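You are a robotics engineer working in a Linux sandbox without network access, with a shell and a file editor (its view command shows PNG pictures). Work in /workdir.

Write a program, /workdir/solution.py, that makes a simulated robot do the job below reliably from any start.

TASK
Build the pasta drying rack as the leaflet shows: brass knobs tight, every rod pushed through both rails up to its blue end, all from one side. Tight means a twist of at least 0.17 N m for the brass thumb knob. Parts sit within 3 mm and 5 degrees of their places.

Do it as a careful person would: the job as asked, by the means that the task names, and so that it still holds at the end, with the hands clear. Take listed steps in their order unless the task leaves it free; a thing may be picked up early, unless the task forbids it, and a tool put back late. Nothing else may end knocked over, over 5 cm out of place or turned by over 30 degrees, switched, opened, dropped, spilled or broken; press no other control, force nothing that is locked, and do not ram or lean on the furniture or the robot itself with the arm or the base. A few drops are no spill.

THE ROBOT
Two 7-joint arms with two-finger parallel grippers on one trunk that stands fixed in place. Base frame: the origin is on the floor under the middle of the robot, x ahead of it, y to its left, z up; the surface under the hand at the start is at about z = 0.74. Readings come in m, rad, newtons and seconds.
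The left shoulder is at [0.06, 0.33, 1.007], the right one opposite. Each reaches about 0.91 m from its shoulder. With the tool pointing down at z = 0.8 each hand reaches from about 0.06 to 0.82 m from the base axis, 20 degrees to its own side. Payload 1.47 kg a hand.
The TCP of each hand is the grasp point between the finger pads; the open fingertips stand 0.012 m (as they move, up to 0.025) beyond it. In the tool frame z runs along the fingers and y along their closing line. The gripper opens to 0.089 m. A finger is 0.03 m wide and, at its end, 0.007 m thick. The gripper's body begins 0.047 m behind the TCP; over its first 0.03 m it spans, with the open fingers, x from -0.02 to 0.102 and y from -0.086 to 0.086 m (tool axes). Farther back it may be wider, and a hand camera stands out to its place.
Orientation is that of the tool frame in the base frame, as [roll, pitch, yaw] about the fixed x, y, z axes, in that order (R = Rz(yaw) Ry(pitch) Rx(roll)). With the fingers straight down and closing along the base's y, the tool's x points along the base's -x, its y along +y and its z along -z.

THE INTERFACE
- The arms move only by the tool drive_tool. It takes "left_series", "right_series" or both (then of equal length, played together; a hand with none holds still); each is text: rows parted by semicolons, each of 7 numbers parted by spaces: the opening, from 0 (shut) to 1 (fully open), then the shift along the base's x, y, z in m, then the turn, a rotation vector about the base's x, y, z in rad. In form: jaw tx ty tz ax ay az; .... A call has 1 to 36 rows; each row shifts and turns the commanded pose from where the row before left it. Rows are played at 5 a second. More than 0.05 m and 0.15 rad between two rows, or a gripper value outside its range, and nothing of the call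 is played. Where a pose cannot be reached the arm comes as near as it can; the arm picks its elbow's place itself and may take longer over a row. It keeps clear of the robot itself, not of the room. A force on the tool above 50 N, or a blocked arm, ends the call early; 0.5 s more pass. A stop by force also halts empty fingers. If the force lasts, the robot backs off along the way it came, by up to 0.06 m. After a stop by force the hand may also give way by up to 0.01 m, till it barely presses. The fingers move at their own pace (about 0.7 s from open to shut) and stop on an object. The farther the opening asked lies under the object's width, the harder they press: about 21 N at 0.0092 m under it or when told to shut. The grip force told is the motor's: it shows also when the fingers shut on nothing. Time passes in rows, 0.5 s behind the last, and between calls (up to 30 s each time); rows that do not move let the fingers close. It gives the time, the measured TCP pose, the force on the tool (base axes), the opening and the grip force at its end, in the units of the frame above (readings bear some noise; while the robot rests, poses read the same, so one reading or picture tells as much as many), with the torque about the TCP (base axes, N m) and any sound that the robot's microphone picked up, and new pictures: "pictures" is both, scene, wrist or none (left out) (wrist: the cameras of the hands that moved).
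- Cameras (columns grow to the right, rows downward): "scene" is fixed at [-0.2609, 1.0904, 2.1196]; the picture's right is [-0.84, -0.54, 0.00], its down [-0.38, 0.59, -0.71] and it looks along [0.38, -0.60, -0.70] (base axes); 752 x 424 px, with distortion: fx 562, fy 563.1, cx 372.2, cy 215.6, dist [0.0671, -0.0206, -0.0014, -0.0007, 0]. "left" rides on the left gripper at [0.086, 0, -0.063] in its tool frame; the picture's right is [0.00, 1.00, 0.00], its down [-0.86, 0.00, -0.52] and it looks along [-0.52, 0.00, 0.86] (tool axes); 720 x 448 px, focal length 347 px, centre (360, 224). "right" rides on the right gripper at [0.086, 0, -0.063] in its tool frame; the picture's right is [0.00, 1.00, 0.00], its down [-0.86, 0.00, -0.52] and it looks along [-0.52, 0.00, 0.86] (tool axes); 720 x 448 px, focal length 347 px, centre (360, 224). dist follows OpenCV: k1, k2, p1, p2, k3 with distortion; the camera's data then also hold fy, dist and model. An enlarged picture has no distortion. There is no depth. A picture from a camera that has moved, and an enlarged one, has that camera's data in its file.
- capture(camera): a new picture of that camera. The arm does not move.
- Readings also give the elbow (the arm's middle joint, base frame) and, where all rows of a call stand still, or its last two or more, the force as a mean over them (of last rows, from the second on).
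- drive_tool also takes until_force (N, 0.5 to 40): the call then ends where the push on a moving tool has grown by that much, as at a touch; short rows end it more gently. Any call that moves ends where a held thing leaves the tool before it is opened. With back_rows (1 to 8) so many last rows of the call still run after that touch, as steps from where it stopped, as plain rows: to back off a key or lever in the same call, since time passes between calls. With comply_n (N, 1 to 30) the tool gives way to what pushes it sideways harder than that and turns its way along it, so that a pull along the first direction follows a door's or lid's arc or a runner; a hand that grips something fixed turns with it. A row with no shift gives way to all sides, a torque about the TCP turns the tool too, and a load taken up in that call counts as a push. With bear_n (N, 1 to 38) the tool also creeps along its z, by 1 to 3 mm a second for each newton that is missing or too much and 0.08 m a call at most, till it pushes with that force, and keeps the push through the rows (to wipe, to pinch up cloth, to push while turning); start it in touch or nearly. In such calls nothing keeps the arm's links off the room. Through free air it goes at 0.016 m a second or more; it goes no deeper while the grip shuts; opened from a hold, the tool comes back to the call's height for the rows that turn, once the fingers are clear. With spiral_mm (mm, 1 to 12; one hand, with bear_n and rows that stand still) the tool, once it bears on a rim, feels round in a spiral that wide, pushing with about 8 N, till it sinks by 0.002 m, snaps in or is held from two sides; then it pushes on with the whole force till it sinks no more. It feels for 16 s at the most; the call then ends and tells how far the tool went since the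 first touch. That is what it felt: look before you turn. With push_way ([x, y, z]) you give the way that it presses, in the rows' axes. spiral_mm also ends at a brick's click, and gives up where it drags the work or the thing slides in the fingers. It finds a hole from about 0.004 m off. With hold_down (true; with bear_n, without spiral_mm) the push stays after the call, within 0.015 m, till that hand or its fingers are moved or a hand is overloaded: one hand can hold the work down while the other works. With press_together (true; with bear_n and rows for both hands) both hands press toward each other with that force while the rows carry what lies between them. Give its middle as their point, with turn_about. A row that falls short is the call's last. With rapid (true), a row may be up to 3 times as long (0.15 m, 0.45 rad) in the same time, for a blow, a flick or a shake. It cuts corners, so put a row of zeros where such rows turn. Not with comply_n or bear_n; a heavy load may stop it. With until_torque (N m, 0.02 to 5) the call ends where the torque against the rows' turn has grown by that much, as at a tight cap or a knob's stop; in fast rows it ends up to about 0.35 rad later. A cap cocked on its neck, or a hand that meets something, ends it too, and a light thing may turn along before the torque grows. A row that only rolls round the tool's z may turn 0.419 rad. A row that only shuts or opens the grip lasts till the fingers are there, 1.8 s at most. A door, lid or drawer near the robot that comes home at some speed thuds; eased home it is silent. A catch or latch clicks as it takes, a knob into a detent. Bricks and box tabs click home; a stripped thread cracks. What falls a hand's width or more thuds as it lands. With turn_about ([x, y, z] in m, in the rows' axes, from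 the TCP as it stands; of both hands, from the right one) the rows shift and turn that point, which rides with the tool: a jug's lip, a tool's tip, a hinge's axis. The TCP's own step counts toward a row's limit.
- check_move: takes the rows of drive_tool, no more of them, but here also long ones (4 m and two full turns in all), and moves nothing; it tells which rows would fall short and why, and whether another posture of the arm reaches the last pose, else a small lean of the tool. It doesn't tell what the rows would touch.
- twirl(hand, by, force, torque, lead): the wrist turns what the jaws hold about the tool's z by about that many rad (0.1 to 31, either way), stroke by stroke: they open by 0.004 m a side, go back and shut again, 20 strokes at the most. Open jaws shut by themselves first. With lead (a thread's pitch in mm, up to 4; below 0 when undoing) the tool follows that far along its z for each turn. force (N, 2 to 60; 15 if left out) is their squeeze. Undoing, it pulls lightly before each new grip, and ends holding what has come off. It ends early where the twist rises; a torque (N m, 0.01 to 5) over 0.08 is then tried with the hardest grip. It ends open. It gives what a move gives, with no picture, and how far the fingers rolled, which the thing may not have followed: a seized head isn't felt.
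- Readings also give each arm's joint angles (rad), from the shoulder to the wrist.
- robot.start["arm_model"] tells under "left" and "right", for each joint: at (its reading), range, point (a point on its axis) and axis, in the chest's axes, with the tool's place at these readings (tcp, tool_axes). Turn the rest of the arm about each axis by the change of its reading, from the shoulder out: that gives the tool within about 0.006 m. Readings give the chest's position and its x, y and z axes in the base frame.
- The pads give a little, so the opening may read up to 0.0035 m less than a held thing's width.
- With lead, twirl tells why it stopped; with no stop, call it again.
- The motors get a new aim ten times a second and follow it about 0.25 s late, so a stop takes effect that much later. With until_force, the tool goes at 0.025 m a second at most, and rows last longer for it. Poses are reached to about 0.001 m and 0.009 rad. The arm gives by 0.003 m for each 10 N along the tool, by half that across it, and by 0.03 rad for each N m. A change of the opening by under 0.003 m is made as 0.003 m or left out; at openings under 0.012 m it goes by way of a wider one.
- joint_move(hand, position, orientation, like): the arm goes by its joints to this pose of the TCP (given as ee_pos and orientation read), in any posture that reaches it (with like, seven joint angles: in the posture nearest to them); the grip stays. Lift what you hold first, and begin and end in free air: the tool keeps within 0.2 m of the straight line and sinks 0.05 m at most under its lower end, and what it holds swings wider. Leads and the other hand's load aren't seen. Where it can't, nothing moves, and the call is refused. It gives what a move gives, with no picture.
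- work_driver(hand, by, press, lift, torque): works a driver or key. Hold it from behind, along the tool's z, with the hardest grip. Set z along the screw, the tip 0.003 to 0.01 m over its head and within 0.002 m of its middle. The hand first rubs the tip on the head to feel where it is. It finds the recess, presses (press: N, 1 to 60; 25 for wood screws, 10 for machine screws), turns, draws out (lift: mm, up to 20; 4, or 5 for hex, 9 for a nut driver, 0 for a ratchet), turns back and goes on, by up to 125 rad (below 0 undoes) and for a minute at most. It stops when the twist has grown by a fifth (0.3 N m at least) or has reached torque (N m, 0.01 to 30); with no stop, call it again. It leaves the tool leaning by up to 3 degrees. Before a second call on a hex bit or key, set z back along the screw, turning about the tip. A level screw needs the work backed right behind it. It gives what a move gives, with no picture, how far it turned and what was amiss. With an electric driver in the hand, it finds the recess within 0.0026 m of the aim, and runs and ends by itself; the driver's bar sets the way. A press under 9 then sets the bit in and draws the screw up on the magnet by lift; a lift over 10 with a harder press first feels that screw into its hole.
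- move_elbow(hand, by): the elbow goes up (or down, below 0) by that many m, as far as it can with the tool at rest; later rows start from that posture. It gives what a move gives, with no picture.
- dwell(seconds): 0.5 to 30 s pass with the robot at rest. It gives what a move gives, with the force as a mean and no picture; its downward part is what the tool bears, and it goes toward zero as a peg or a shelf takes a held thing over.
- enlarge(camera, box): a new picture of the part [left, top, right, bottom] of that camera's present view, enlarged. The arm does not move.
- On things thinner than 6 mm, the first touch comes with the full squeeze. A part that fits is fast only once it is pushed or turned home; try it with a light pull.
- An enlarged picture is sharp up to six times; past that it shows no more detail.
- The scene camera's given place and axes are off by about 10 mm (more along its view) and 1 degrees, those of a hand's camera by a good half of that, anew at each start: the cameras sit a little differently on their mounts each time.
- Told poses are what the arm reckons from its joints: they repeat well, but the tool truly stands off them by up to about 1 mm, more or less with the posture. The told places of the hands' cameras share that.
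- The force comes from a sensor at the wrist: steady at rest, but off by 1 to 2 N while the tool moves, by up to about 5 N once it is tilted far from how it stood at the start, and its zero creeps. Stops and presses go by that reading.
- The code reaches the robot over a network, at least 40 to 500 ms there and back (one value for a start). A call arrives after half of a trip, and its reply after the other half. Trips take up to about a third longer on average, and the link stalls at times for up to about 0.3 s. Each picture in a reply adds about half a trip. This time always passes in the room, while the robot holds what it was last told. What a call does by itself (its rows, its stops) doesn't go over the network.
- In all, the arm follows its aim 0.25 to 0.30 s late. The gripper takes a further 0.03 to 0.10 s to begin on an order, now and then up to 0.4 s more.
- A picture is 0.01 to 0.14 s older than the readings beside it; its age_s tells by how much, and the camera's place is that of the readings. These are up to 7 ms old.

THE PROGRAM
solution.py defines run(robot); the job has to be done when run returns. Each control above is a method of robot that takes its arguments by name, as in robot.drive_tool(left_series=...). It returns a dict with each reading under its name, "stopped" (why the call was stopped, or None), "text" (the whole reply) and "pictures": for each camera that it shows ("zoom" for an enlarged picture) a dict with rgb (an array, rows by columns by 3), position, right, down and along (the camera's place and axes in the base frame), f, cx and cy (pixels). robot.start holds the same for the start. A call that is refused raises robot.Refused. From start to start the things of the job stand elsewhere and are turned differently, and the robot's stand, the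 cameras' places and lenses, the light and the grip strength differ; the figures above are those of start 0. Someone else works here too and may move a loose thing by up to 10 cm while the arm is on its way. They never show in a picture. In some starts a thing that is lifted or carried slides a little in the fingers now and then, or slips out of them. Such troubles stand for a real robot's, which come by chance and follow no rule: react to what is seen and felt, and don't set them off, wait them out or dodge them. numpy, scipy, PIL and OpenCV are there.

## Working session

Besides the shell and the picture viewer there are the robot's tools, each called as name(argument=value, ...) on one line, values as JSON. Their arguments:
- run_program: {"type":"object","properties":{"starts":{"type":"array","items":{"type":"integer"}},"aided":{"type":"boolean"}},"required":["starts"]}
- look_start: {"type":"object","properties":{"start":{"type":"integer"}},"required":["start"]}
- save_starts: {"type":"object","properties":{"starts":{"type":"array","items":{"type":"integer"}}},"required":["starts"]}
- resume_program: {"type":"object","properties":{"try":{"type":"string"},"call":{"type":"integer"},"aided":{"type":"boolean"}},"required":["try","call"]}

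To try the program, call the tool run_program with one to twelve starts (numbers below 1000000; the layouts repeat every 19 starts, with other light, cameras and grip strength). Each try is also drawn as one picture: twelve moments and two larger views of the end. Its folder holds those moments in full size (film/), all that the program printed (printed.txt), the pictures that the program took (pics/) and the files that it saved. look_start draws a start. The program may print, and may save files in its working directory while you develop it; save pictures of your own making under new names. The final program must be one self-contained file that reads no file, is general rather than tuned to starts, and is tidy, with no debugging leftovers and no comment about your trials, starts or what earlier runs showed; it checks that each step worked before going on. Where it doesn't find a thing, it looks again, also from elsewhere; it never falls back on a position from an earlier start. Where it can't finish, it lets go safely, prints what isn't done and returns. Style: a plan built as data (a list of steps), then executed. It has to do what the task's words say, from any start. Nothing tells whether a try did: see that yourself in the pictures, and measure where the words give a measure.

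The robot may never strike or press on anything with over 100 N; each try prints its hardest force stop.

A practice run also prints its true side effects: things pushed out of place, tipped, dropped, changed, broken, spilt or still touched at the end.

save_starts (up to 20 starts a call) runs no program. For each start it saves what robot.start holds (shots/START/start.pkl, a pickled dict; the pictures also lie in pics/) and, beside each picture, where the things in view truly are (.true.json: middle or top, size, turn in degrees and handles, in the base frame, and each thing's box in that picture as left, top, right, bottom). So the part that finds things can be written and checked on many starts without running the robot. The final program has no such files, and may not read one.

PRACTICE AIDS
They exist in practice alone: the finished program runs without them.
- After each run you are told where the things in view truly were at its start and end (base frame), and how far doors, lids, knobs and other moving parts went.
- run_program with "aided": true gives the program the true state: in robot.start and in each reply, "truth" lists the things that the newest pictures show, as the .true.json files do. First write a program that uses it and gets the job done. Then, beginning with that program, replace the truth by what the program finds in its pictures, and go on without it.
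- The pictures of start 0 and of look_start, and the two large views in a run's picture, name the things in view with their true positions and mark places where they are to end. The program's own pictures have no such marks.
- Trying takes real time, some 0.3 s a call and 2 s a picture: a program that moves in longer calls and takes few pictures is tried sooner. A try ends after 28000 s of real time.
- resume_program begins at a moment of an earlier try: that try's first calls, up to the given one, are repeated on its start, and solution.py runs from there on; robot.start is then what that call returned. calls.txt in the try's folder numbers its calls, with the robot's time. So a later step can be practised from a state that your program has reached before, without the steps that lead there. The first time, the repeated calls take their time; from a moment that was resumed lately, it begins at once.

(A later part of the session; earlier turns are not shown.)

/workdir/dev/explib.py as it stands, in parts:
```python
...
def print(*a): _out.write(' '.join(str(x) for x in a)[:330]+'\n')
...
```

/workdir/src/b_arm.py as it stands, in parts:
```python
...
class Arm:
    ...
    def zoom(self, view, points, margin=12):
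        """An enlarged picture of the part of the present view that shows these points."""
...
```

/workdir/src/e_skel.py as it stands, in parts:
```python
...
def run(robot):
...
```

```bash
cd /workdir && cat dev/v0.py dev/cal1.py mont.py; ls runs/013_start1 runs/013_start1/pics | head -120; cat runs/013_start1/pics/$(ls runs/013_start1/pics | grep json | sed -n 8p)
```

```text
import numpy as np, cv2, pickle
from scipy.spatial.transform import Rotation as Rot
from scipy.optimize import least_squares
from scipy.ndimage import map_coordinates, gaussian_filter1d
np.set_printoptions(precision=4,suppress=True,linewidth=200)
def T(R=np.eye(3),p=(0,0,0)):
    M=np.eye(4);M[:3,:3]=R;M[:3,3]=p;return M
def se3(v): return T(Rot.from_rotvec(v[3:6]).as_matrix(),v[:3])
def ap(M,P): return np.asarray(P)@M[:3,:3].T+M[:3,3]
a=np.radians(31.2)
MOUNT=T(np.array([[0,1,0],[-np.cos(a),0,-np.sin(a)],[-np.sin(a),0,np.cos(a)]]).T,[0.086,0,-0.063])
class View:
    def __init__(s,e,mode='mix'):
        p=e['pic'];h=e['hand'];r=e['read']
        s.rgb=p['rgb'];s.f,s.cx,s.cy=p['f'],p['cx'],p['cy']
        C=Rot.from_matrix(np.array([p['right'],p['down'],p['along']]).T).as_matrix()
        told=T(C,p['position'])@np.linalg.inv(MOUNT)
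        if mode=='cam': s.tool=told
        elif mode=='mix': s.tool=T(told[:3,:3],r[h+'_ee_pos'])
        else: s.tool=T(Rot.from_euler('xyz',r[h+'_orientation']).as_matrix(),r[h+'_ee_pos'])
        s.img=s.rgb.astype(np.float32)
    def cam(s,X): return s.tool@X
    def proj(s,P,X,fs=1,c=(0,0)):
        Q=ap(np.linalg.inv(s.cam(X)),P)
        return Q[...,:2]/Q[...,2:]*s.f*fs+[s.cx-0.5+c[0],s.cy-0.5+c[1]]
    def ray(s,uv,X):
        M=s.cam(X); d=np.r_[(np.array(uv)-[s.cx-.5,s.cy-.5])/s.f,1]; return M[:3,3],M[:3,:3]@d
    def plane(s,uv,X,z):
        o,d=s.ray(uv,X); return o+d*(z-o[2])/d[2]
def seek(view,uv,n,reach):
    k=np.arange(-reach,reach+.01,.5)
    t=np.stack([-n[:,1],n[:,0]],1)
    prof=0
    for o in (-1.5,0,1.5):
        xy=uv[:,None]+n[:,None]*k[None,:,None]+o*t[:,None]
        prof=prof+cv2.remap(view.img,xy[...,0].astype('f4'),xy[...,1].astype('f4'),cv2.INTER_LINEAR,borderMode=cv2.BORDER_REPLICATE)/3
    g=np.linalg.norm(gaussian_filter1d(prof,1.5,axis=1,order=1),axis=2)
    i=np.clip(g.argmax(1),1,len(k)-2);r=np.arange(len(uv))
    a,b,c=g[r,i-1],g[r,i],g[r,i+1]
    off=k[i]+.5*np.clip(.5*(a-c)/(a-2*b+c-1e-9),-1,1)
    H,W=view.img.shape[:2]
    ok=(uv[:,0]>3)&(uv[:,0]<W-4)&(uv[:,1]>3)&(uv[:,1]<H-4)&(b>3)&(prof.max(2).min(1)>25)
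    return off,ok
import sys; sys.path.insert(0,'dev')
from v0 import *
L=pickle.load(open('runs/004_start0/log.pkl','rb'))
def rect(a,b,n=30):
    P=[];D=[]
    s=np.linspace(-.93,.93,n)
    for sg in(1,-1):
        P+=[(a*u,sg*b,0) for u in s];D+=[(1,0,0)]*n
        P+=[(sg*a,b*u,0) for u in s];D+=[(0,1,0)]*n
    return np.array(P),np.array(D,float)
def calib(V,x,free_f=0,quiet=False):
    def model(x):
        P,D=rect(.15,.11);B=se3(np.r_[x[6:9],0,0,x[9]]);return ap(B,P),D@B[:3,:3].T
    for reach in (14,10,6,4,3,3):
        X=MOUNT@se3(x[:6]);P,D=model(x);obs=[]
        for v in V:
            uv=v.proj(P,X,1+x[10],x[11:13]);t=v.proj(P+D*1e-3,X,1+x[10],x[11:13])-uv;t/=np.linalg.norm(t,axis=1)[:,None];n=np.stack([t[:,1],-t[:,0]],1)
            off,ok=seek(v,uv,n,reach);obs.append((uv+n*off[:,None],n,ok))
        def res(x,split=False):
            X=MOUNT@se3(x[:6]);P,D=model(x)
            r=[((v.proj(P,X,1+x[10],x[11:13])-q)*n).sum(1)[ok] for v,(q,n,ok) in zip(V,obs)]
            return r if split else np.concatenate(r+[x[10:13]*(1e-3 if free_f else 1e5)])
        x=least_squares(res,x,loss='cauchy',f_scale=reach/5,x_scale='jac').x
    if not quiet: print(free_f,'cam mm',x[:3]*1e3,'deg',np.degrees(x[3:6]),'base',x[6:9],np.degrees(x[9]),x[10:], 'med',np.array([np.median(abs(r)) for r in res(x,True)]).round(2))
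    return x
if __name__=='__main__':
  for mode in ('cam','mix','tcp'):
    for free_f in (0,1):
        V=[View(e,mode) for e in L if e['tag']=='cal']
        x=np.r_[np.zeros(6),0.504,-0.007,0.768,np.radians(-14),0,0,0]
        print(mode,end=' ');x=calib(V,x,free_f)
  print([(i,e['tag']) for i,e in enumerate(L)])
  for e in L:
    if e['box'] is None:
        a,b=View(e,'cam'),View(e,'tcp');d=np.linalg.inv(b.tool)@a.tool
        print(e['tag'],(a.tool[:3,3]-b.tool[:3,3])*1e3,Rot.from_matrix(a.tool[:3,:3]@b.tool[:3,:3].T).as_rotvec()*1e3)
import sys
from PIL import Image, ImageDraw
def mont(files,out,cols=2,rot=False,scale=1):
    ims=[Image.open(f).convert('RGB') for f in files]
    if rot: ims=[i.rotate(180) for i in ims]
    ims=[i.resize((int(i.width*scale),int(i.height*scale)),Image.LANCZOS) if scale!=1 else i for i in ims]
    w=max(i.width for i in ims);h=max(i.height for i in ims)
    W=Image.new('RGB',(w*cols,h*((len(ims)+cols-1)//cols)))
    for k,im in enumerate(ims):
        ImageDraw.Draw(im).text((3,3),files[k].split('/')[-1],fill=(255,255,0))
        W.paste(im,(w*(k%cols),h*(k//cols)))
    W.save(out)
if __name__=='__main__':
    a=sys.argv[1:]
    o=dict(cols=2,rot=False,scale=1)
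    while a[0].startswith('-'):
        k=a.pop(0)
        if k=='-c': o['cols']=int(a.pop(0))
        if k=='-r': o['rot']=True
        if k=='-s': o['scale']=float(a.pop(0))
    mont(a[1:],a[0],**o)
runs/013_start1:
calls.txt
film
film.png
log.pkl
out.txt
pics
printed.txt
solution.py

runs/013_start1/pics:
000_left.json
000_left.png
000_right.json
000_right.png
000_scene.json
000_scene.png
008_right.json
008_right.png
010_right.json
010_right.png
013_right.json
013_right.png
016_right.json
016_right.png
018_right.json
018_right.png
022_left.json
022_left.png
025_left.json
025_left.png
027_left.json
027_left.png
030_left.json
030_left.png
032_left.json
032_left.png
035_left.json
035_left.png
037_left.json
037_left.png
040_left.json
040_left.png
042_left.json
042_left.png
045_left.json
045_left.png
053_left.json
053_left.png
054_zoom.json
054_zoom.png
060_left.json
060_left.png
063_left.json
063_left.png
071_left.json
071_left.png
072_zoom.json
072_zoom.png
078_left.json
078_left.png
080_left.json
080_left.png
088_left.json
088_left.png
089_zoom.json
089_zoom.png
095_left.json
095_left.png
098_left.json
098_left.png
105_left.json
105_left.png
106_zoom.json
106_zoom.png
112_left.json
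112_left.png
114_left.json
114_left.png
121_left.json
121_left.png
127_left.json
127_left.png
130_left.json
130_left.png
137_left.json
137_left.png
142_left.json
142_left.png
145_left.json
145_left.png
152_left.json
152_left.png
153_zoom.json
153_zoom.png
158_left.json
158_left.png
162_right.json
162_right.png
188_right.json
188_right.png
191_left.json
191_left.png
198_left.json
198_left.png
199_zoom.json
199_zoom.png
204_left.json
204_left.png
206_left.json
206_left.png
231_left.json
231_left.png
233_left.json
233_left.png
235_left.json
235_left.png
237_left.json
237_left.png
239_left.json
{"position": [0.4543, -0.1477, 1.0998], "right": [-0.971, -0.239, -0.0009], "down": [-0.2231, 0.9052, 0.3617], "along": [-0.0855, 0.3515, -0.9323], "f": 347.0, "cx": 360.0, "cy": 224.0, "age_s": 0.076}
```

```bash
cd /workdir && cat dev/fake.py; python3 - <<'E'
import pickle
log=pickle.load(open('runs/013_start1/log.pkl','rb'))
print(len(log))
for i,l in enumerate(log):
    if l['reply'].get('pictures'): print(i,l['name'],l.get('tag'),list(l['reply']['pictures']), end=' | ')
print()
print(log[0]['reply'].keys())
print(log[0]['reply']['truth'])
E
```

```text
# kinematic stand-in for the robot: checks row limits and reach, no physics
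import sys,os,pickle,json,numpy as np
from scipy.spatial.transform import Rotation as Rot
src=open('solution.py').read();os.makedirs('/tmp/fake',exist_ok=True);root=os.getcwd();os.chdir('/tmp/fake')
def trial(i):
    G={'__name__':'sol'};import types;m=types.ModuleType('sol');sys.modules['sol']=m;exec(compile(src,'solution.py','exec'),m.__dict__);G=m.__dict__
    d=pickle.load(open(f'{root}/shots/{i}/start.pkl','rb'));th={}
    for c in('scene','left','right'):
        for t in json.load(open(f'{root}/shots/{i}/pics/000_{c}.true.json'))['things']: th[t['name'],tuple(t['centre'])]=t
    th=list(th.values());kn=[t for t in th if 'knob' in t['name']]
    for t in kn[:4-len(kn)]: th.append({**t,'centre':[t['centre'][0]-.02,t['centre'][1]+.1,.747]})
    class F:
        Refused=KeyError
        def __init__(s):
            s.P={h:G['frame'](Rot.from_euler('xyz',d[h+'_orientation']).as_matrix(),d[h+'_ee_pos']) for h in('left','right')};s.gap={'left':.0889,'right':.0889};s.t=0;s.start=s.rep(['left','right']);s.B=None
        def rep(s,pics=()):
            r={'time':round(s.t,1),'text':'time','stopped':None,'chest position':[0,0,1.007],'truth':th,'pictures':{}}
            for h,P in s.P.items():
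                r[h+'_ee_pos']=P[:3,3].copy();r[h+'_orientation']=Rot.from_matrix(P[:3,:3]).as_euler('xyz');r[h+'_finger_gap']=s.gap[h]
                C=P@G['CAMERA_MOUNT']
                if h in pics: r['pictures'][h]=dict(rgb=np.zeros((448,720,3)),f=347,cx=360,cy=224,position=C[:3,3],right=C[:3,0],down=C[:3,1],along=C[:3,2])
            return r
        def drive_tool(s,pictures,**kw):
            h='left' if 'left_series' in kw else 'right';rows=[np.array(r.split(),float) for r in kw[h+'_series'].split(';')];assert len(rows)<=36
            x0=s.P[h][0,3]
            for r in rows:
                w=np.linalg.norm(r[4:]);assert np.linalg.norm(r[1:4])<=.05 and (w<=.15 or w<=.419 and not r[1:4].any()),r
                s.P[h]=G['frame'](Rot.from_rotvec(r[4:]).as_matrix()@s.P[h][:3,:3],s.P[h][:3,3]+r[1:4]);s.t+=.2
                a=G['Arm'].__new__(G['Arm']);a.shoulder=np.array([.06,.33 if h=='left' else -.33,1.007])
                if a.stretch(s.P[h])>.645: print(i,'STRETCH',a.stretch(s.P[h]),s.P[h][:3,3])
                if abs(a.roll(s.P[h]))>150 and s.t>8: print(i,'ROLL',a.roll(s.P[h]))
                if r[0]==0 and s.gap[h]>.028: s.gap[h]=s.gap[h]-.014
                elif r[0]>0: s.gap[h]=r[0]*.0889
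            if s.gap[h]>.08 and s.P[h][2,3]<.79 and s.P[h][0,3]<x0-.009 and abs(rows[0][3])<1e-3:
                b=[t for t in th if 'base' in t['name']][0];b['centre'][0]+=s.P[h][0,3]-x0+.006
            s.t+=.6;return s.rep([h] if pictures!='none' else [])
        def joint_move(s,hand,position,orientation,like): s.P[hand]=G['frame'](Rot.from_euler('xyz',orientation).as_matrix(),position);s.t+=3;return s.rep()
        def twirl(s,**kw): s.t+=30;r=s.rep();r['stopped']='torque';return r
        def enlarge(s,camera,box): r=s.rep([camera]);r['pictures']={'zoom':r['pictures'][camera]};return r
    G['run'](F());G['_out'].close()
    return open('out.txt').read()
for i in map(int,sys.argv[2:]):
    o=trial(i).split('\n');import re
    print('#####',i);print('\n'.join(l[:200] for l in o if re.search(sys.argv[1],l)))
216
0 start None ['scene', 'right', 'left'] | 6 drive_tool cal ['right'] | 8 drive_tool cal ['right'] | 10 drive_tool cal ['right'] | 12 drive_tool cal ['right'] | 14 drive_tool cal ['right'] | 17 drive_tool cal ['left'] | 19 drive_tool cal ['left'] | 21 drive_tool cal ['left'] | 23 drive_tool cal ['left'] | 25 drive_tool cal ['left'] | 27 drive_tool survey ['left'] | 29 drive_tool survey ['left'] | 31 drive_tool survey ['left'] | 33 drive_tool survey ['left'] | 35 drive_tool inspect leg ['left'] | 41 drive_tool hover leg ['left'] | 42 enlarge None ['zoom'] | 47 drive_tool after leg ['left'] | 49 drive_tool inspect leg ['left'] | 55 drive_tool hover leg ['left'] | 56 enlarge None ['zoom'] | 61 drive_tool after leg ['left'] | 63 drive_tool inspect leg ['left'] | 69 drive_tool hover leg ['left'] | 70 enlarge None ['zoom'] | 75 drive_tool after leg ['left'] | 77 drive_tool inspect leg ['left'] | 83 drive_tool hover leg ['left'] | 84 enlarge None ['zoom'] | 89 drive_tool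 after leg ['left'] | 91 drive_tool inspect rail ['left'] | 97 drive_tool hover rail ['left'] | 102 drive_tool after rail ['left'] | 104 drive_tool inspect rail ['left'] | 110 drive_tool hover rail ['left'] | 115 drive_tool after rail ['left'] | 117 drive_tool inspect knob ['left'] | 123 drive_tool hover knob ['left'] | 124 enlarge None ['zoom'] | 129 drive_tool after knob ['left'] | 132 drive_tool pretwirl ['right'] | 153 drive_tool twirled ['right'] | 156 drive_tool inspect knob ['left'] | 162 drive_tool hover knob ['left'] | 163 enlarge None ['zoom'] | 168 drive_tool after knob ['left'] | 170 drive_tool pretwirl ['left'] | 191 drive_tool twirled ['left'] | 193 drive_tool survey ['left'] | 195 drive_tool survey ['left'] | 197 drive_tool survey ['left'] | 199 drive_tool survey ['left'] | 201 drive_tool survey ['left'] | 203 drive_tool survey ['left'] | 205 drive_tool survey ['left'] | 207 drive_tool survey ['left'] | 209 drive_tool survey ['left'] | 211 drive_tool survey ['left'] | 213 drive_tool survey ['left'] | 215 drive_tool survey ['left'] | 
dict_keys(['stopped', 'text', 'time', 'left_ee_pos', 'left_orientation', 'left_contact_force', 'left_wrist_torque', 'left_finger_gap', 'left_grip_force', 'left_joint angles', 'left_elbow', 'right_ee_pos', 'right_orientation', 'right_contact_force', 'right_wrist_torque', 'right_finger_gap', 'right_grip_force', 'right_joint angles', 'right_elbow', 'chest position', 'chest axes', 'truth', 'pictures', 'arm_model'])
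[{'name': 'pasta rack base', 'centre': [0.437, -0.077, 0.754], 'size': [0.22, 0.3, 0.028], 'yaw': -84.0, 'tilt': 0, 'foot_top_z': [0.74, 0.768]}, {'name': 'rack leg', 'centre': [0.408, 0.345, 0.836], 'size': [0.018, 0.018, 0.18], 'yaw': -90.0, 'tilt': 0, 'foot_top_z': [0.746, 0.926]}, {'name': 'rack leg', 'centre': [0.468, 0.345, 0.836], 'size': [0.018, 0.018, 0.18], 'yaw': -90.0, 'tilt': 0, 'foot_top_z': [0.746, 0.926]}, {'name': 'rack leg', 'centre': [0.528, 0.345, 0.836], 'size': [0.018, 0.018, 0.18], 'yaw': -90.0, 'tilt': 0, 'foot_top_z': [0.746, 0.926]}, {'name': 'rack leg', 'centre': [0.588, 0.345, 0.836], 'size': [0.018, 0.018, 0.18], 'yaw': -90.0, 'tilt': 0, 'foot_top_z': [0.746, 0.926]}, {'name': 'rack rail', 'centre': [0.446, 0.11, 0.753], 'size': [0.018, 0.286, 0.026], 'yaw': -92.0, 'tilt': 0, 'foot_top_z': [0.74, 0.766]}, {'name': 'rack rail', 'centre': [0.422, 0.171, 0.753], 'size': [0.018, 0.286, 0.026], 'yaw': -81.0, 'tilt': 0, 'foot_top_z': [0.74, 0.766]}, {'name': 'drying rod', 'centre': [0.344, -0.337, 0.759], 'size': [0.016, 0.016, 0.229], 'yaw': 180.0, 'tilt': 90, 'foot_top_z': [0.749, 0.768]}, {'name': 'drying rod', 'centre': [0.386, -0.337, 0.759], 'size': [0.016, 0.016, 0.229], 'yaw': 180.0, 'tilt': 90, 'foot_top_z': [0.749, 0.768]}, {'name': 'drying rod', 'centre': [0.426, -0.337, 0.759], 'size': [0.016, 0.016, 0.229], 'yaw': 0.0, 'tilt': 90, 'foot_top_z': [0.749, 0.768]}, {'name': 'drying rod', 'centre': [0.47, -0.337, 0.759], 'size': [0.016, 0.016, 0.229], 'yaw': 180.0, 'tilt': 90, 'foot_top_z': [0.749, 0.768]}, {'name': 'drying rod', 'centre': [0.51, -0.337, 0.759], 'size': [0.016, 0.016, 0.229], 'yaw': 0.0, 'tilt': 90, 'foot_top_z': [0.749, 0.768]}, {'name': 'drying rod', 'centre': [0.554, -0.337, 0.759], 'size': [0.016, 0.016, 0.229], 'yaw':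 180.0, 'tilt': 90, 'foot_top_z': [0.749, 0.768]}, {'name': 'drying rod', 'centre': [0.596, -0.337, 0.759], 'size': [0.016, 0.016, 0.229], 'yaw': 180.0, 'tilt': 90, 'foot_top_z': [0.749, 0.768]}, {'name': 'brass thumb knob', 'centre': [0.595, 0.442, 0.747], 'size': [0.024, 0.023, 0.014], 'yaw': 177.0, 'tilt': 0, 'foot_top_z': [0.74, 0.754]}, {'name': 'brass thumb knob', 'centre': [0.378, 0.265, 0.747], 'size': [0.024, 0.023, 0.014], 'yaw': 23.0, 'tilt': 0, 'foot_top_z': [0.74, 0.754]}]
```

```bash
cd /workdir && P=runs/013_start1/pics; python3 mont.py -c 3 -s 0.8 /tmp/m.png $P/000_scene.png $P/000_left.png $P/000_right.png $P/008_right.png $P/010_right.png $P/013_right.png $P/016_right.png $P/018_right.png $P/022_left.png $P/035_left.png $P/037_left.png $P/040_left.png $P/042_left.png $P/045_left.png $P/053_left.png
```

```text
(no output)
```

View /tmp/m.png

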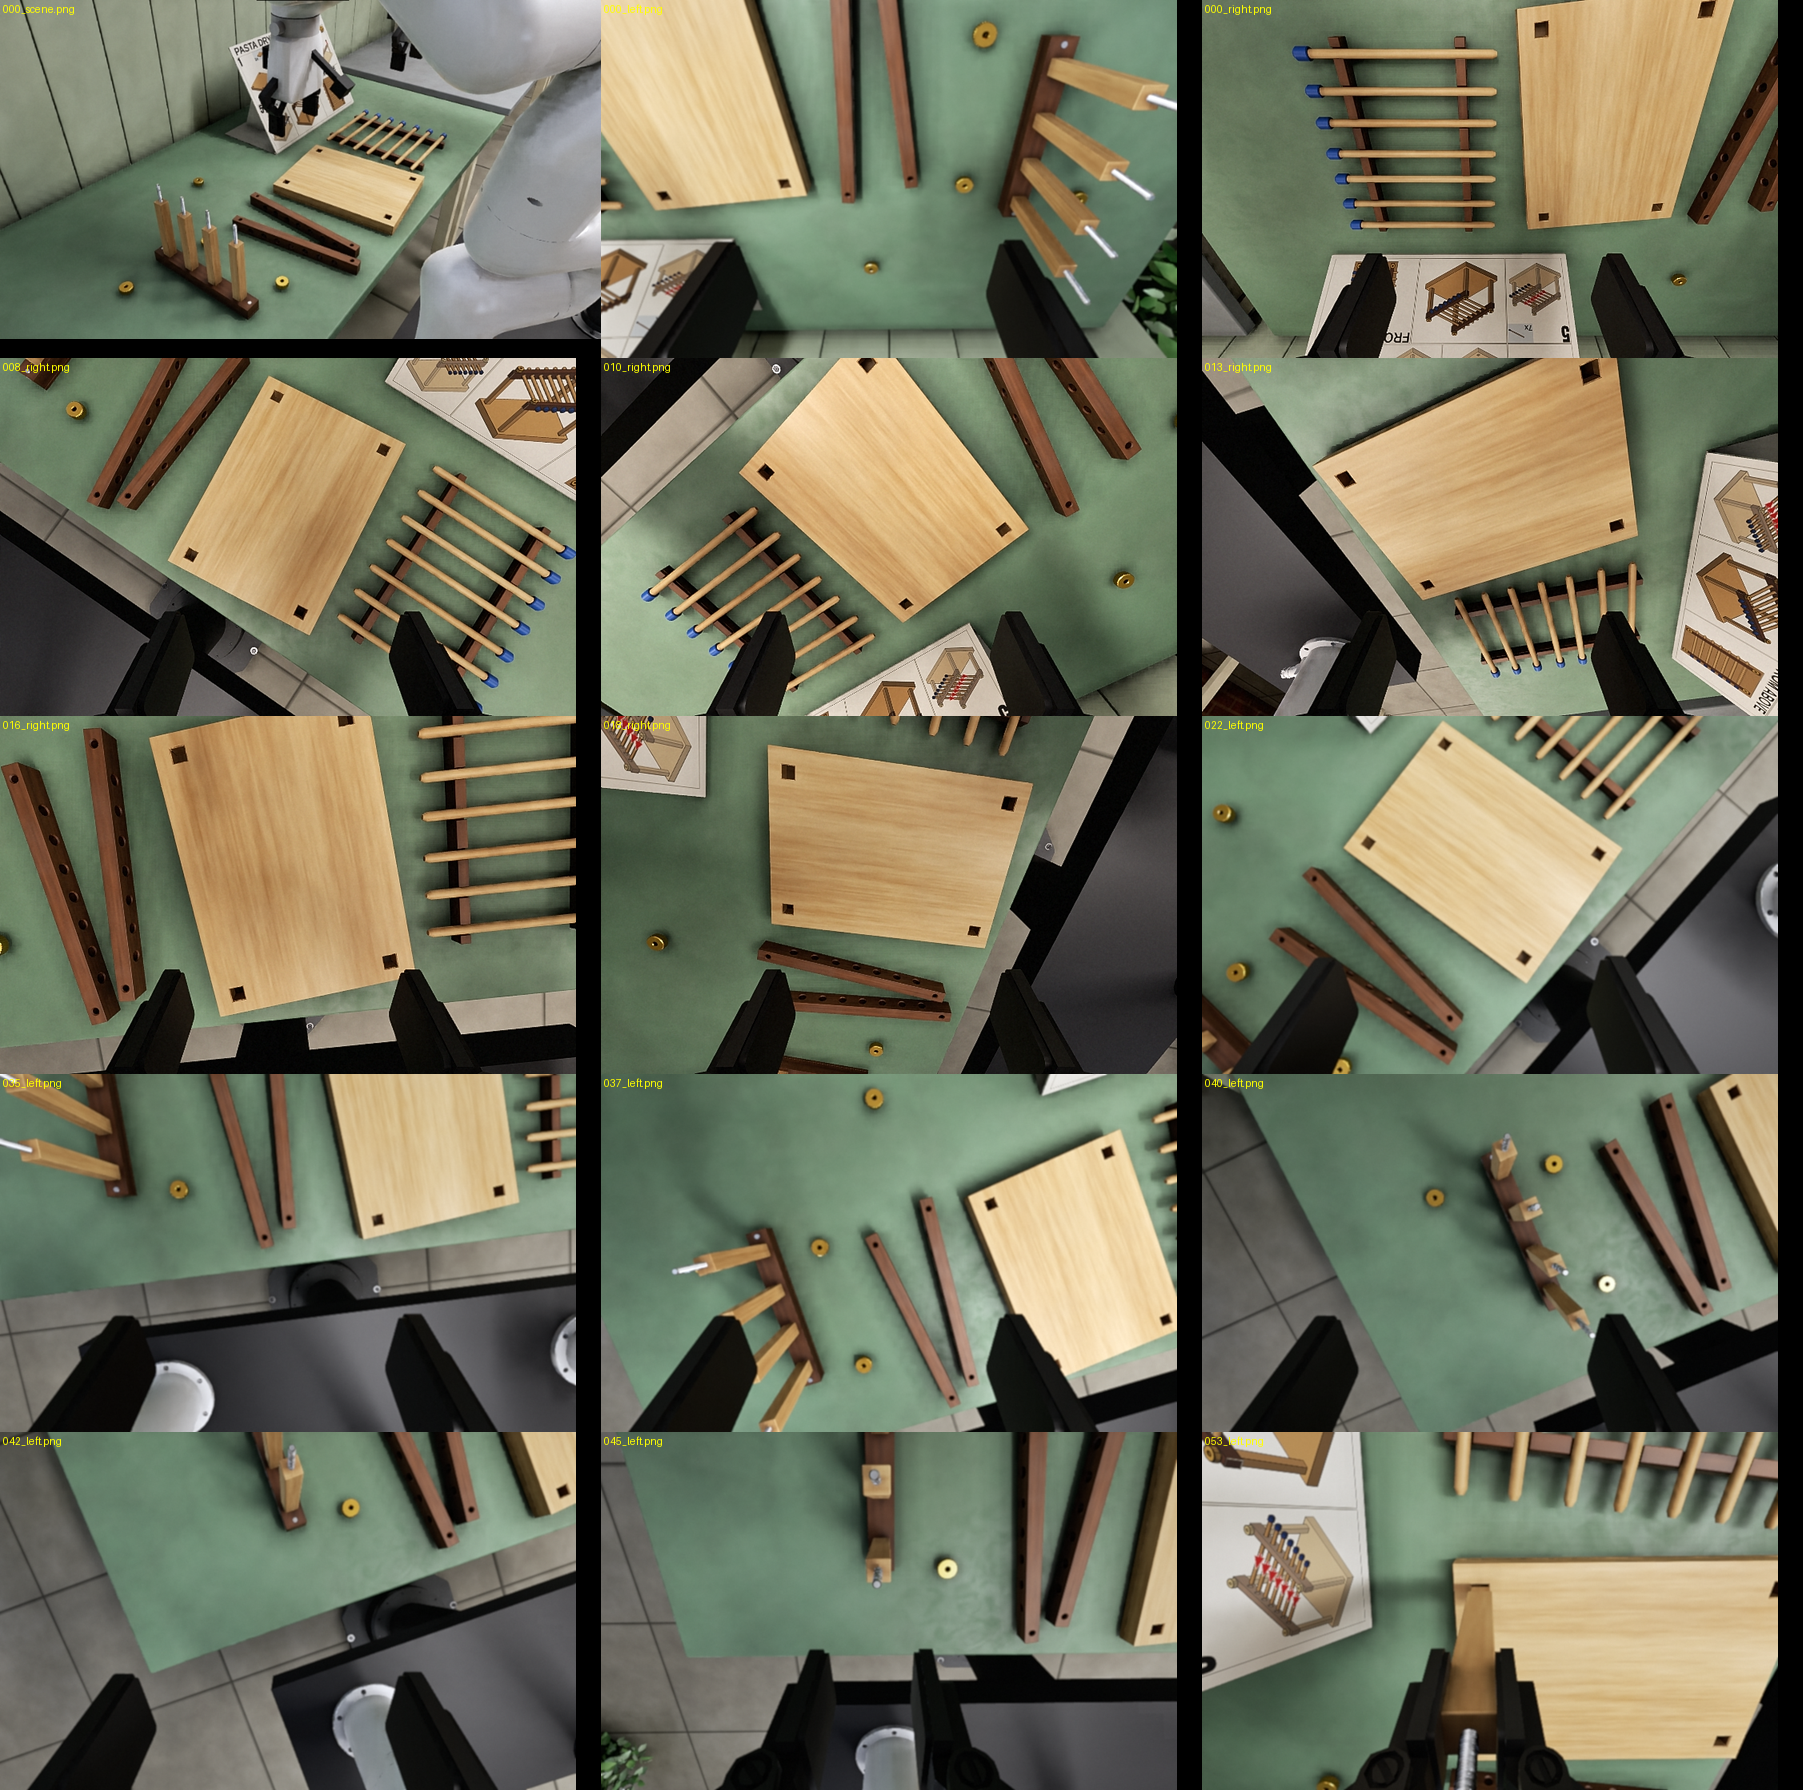

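```bash
cd /workdir && P=runs/013_start1/pics; python3 mont.py -c 3 -s 0.8 /tmp/m.png $P/054_zoom.png $P/060_left.png $P/088_left.png $P/089_zoom.png $P/114_left.png $P/121_left.png $P/127_left.png $P/137_left.png $P/145_left.png $P/152_left.png $P/153_zoom.png $P/158_left.png $P/162_right.png $P/188_right.png $P/198_left.png
```

```text
(no output)
```

View /tmp/m.png

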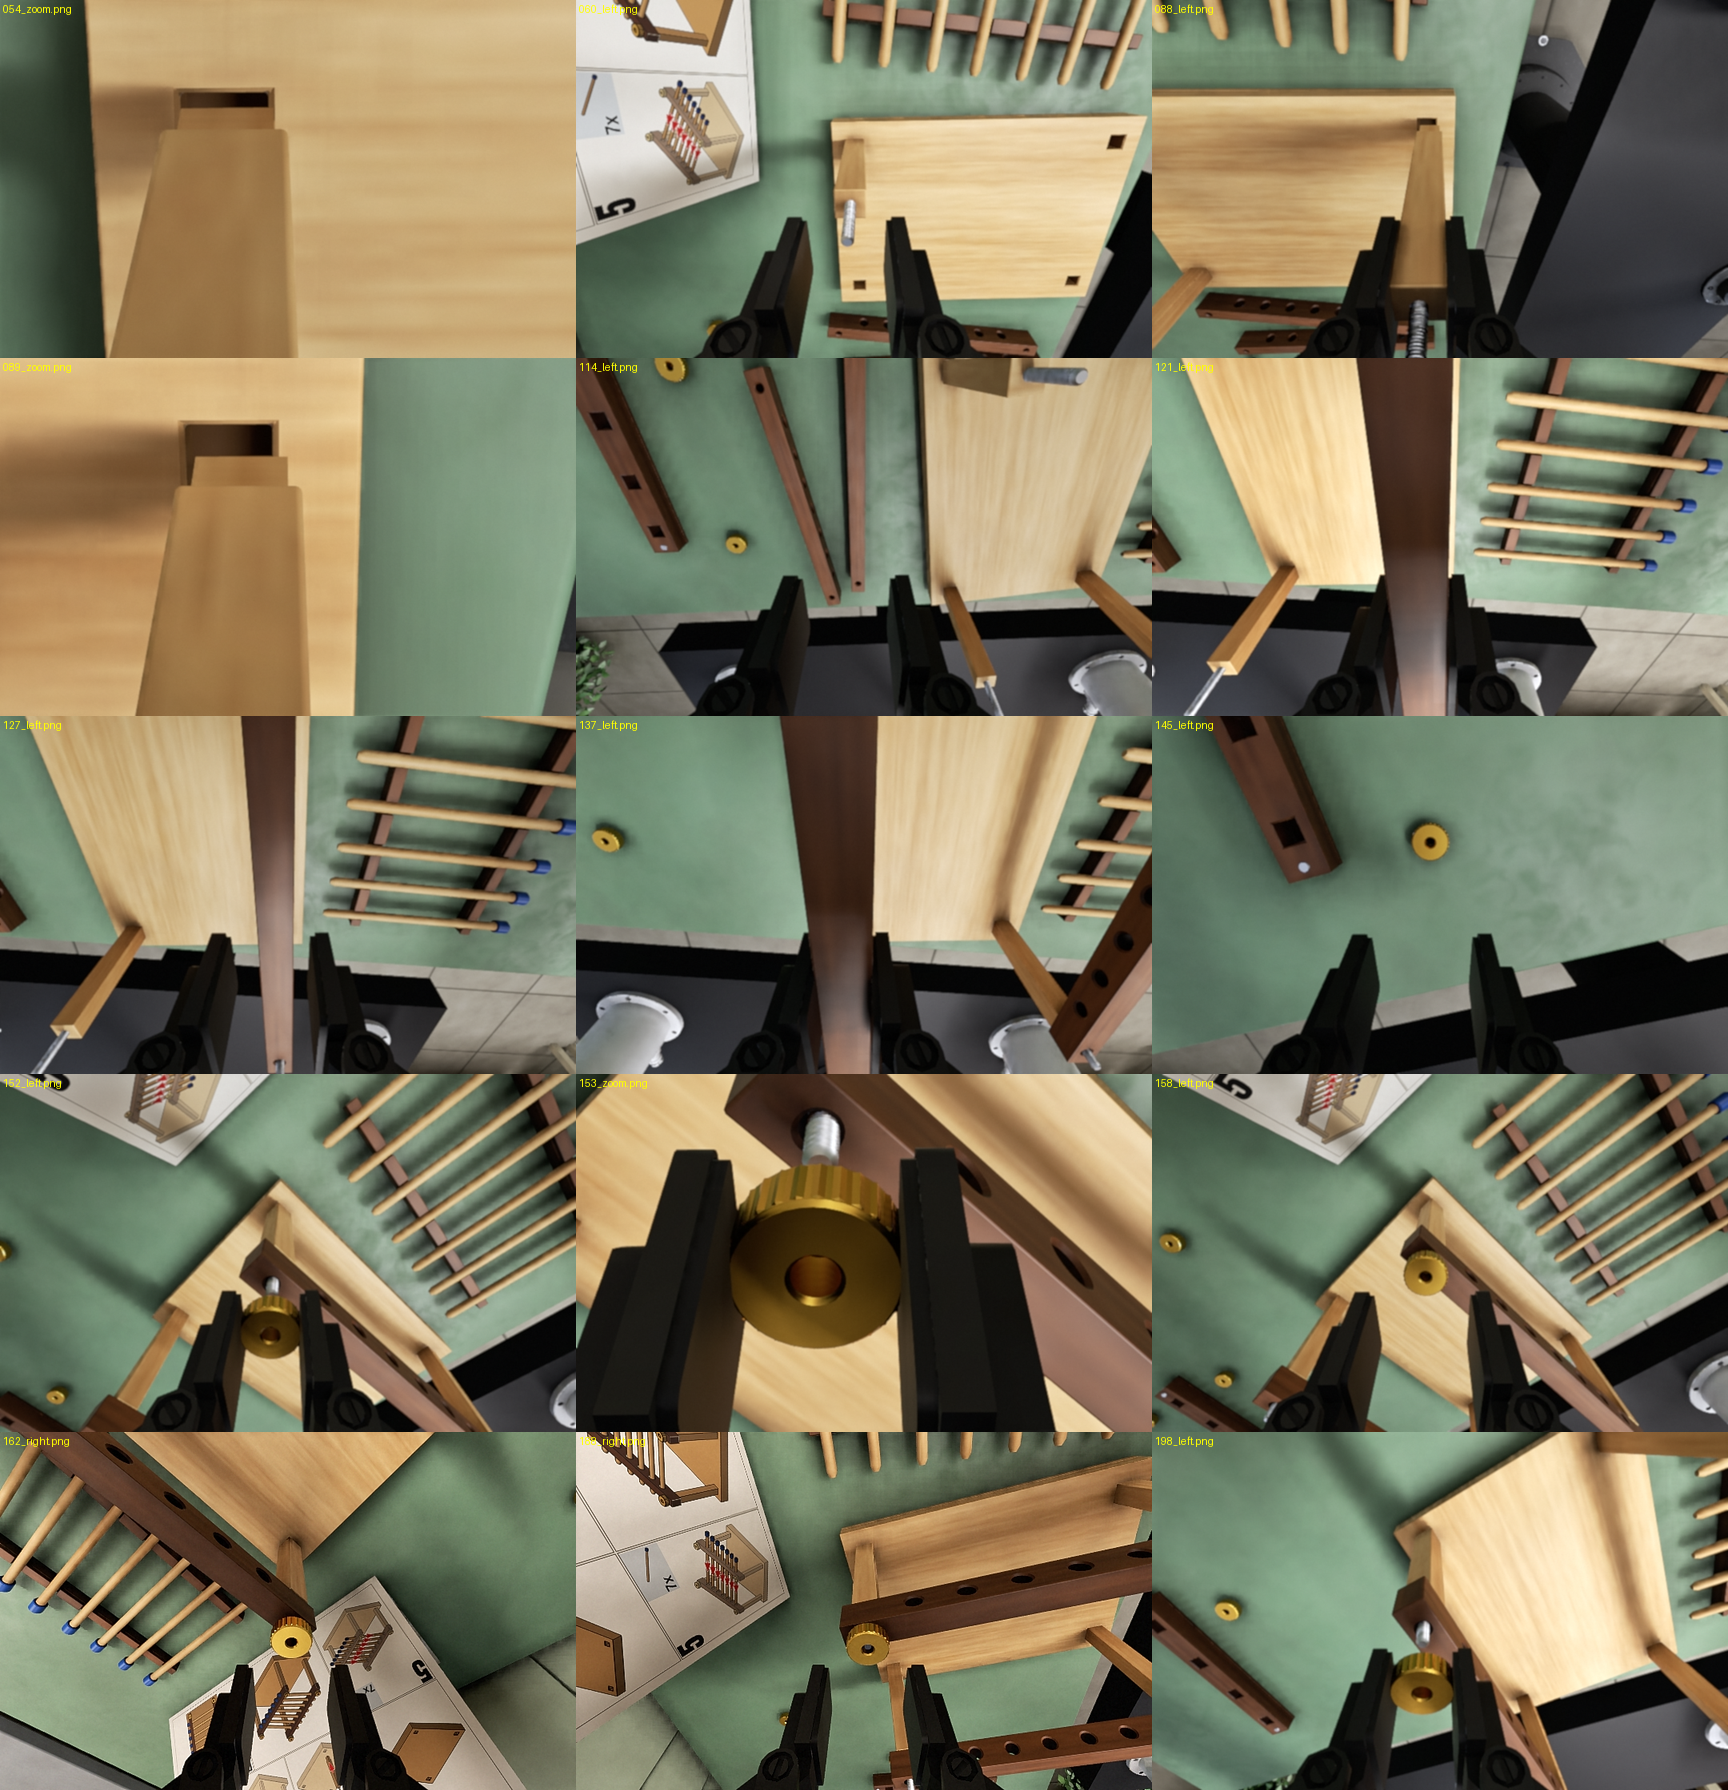

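```bash
cd /workdir && python3 - <<'E'
import cv2,numpy as np
P='runs/013_start8/pics/'
import glob
fs=sorted(glob.glob('runs/013_start*/pics/*zoom.png'))
import collections
by=collections.defaultdict(list)
for f in fs: by[f.split('/')[1]].append(f)
sel=[v[4] for k,v in by.items() if len(v)>4][:12]
print(sel)
import subprocess
subprocess.run(['python3','mont.py','-c','4','-s','0.62','/tmp/m.png']+sel)
E
ls runs/012_start0/pics | grep png | tr '\n' ' '; python3 -c "
import pickle
L=pickle.load(open('runs/012_start0/log.pkl','rb'));print([(e['tag'],e['box'] is not None) for e in L]);print(L[0].keys())"
```

```text
['runs/013_start1/pics/153_zoom.png', 'runs/013_start11/pics/164_zoom.png', 'runs/013_start12/pics/161_zoom.png', 'runs/013_start13/pics/163_zoom.png', 'runs/013_start14/pics/103_zoom.png', 'runs/013_start15/pics/174_zoom.png', 'runs/013_start18/pics/104_zoom.png', 'runs/013_start3/pics/105_zoom.png', 'runs/013_start4/pics/186_zoom.png', 'runs/013_start6/pics/152_zoom.png', 'runs/013_start9/pics/154_zoom.png']
147_right.png 151_right.png 155_right.png 156_zoom.png 162_right.png 166_right.png 169_right.png 173_right.png 177_right.png 178_zoom.png 184_right.png 188_right.png 191_right.png 194_right.png 199_right.png 200_zoom.png 205_right.png 210_right.png [('pre', False), ('rodgrip', False), ('hover', False), ('hoverz', True), ('seated', False), ('after', False), ('pre', False), ('rodgrip', False), ('hover', False), ('hoverz', True), ('seated', False), ('after', False), ('pre', False), ('rodgrip', False), ('hover', False), ('hoverz', True), ('seated', False), ('after', False)]
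dict_keys(['tag', 'hand', 'box', 'pic', 'read', 'truth'])
```

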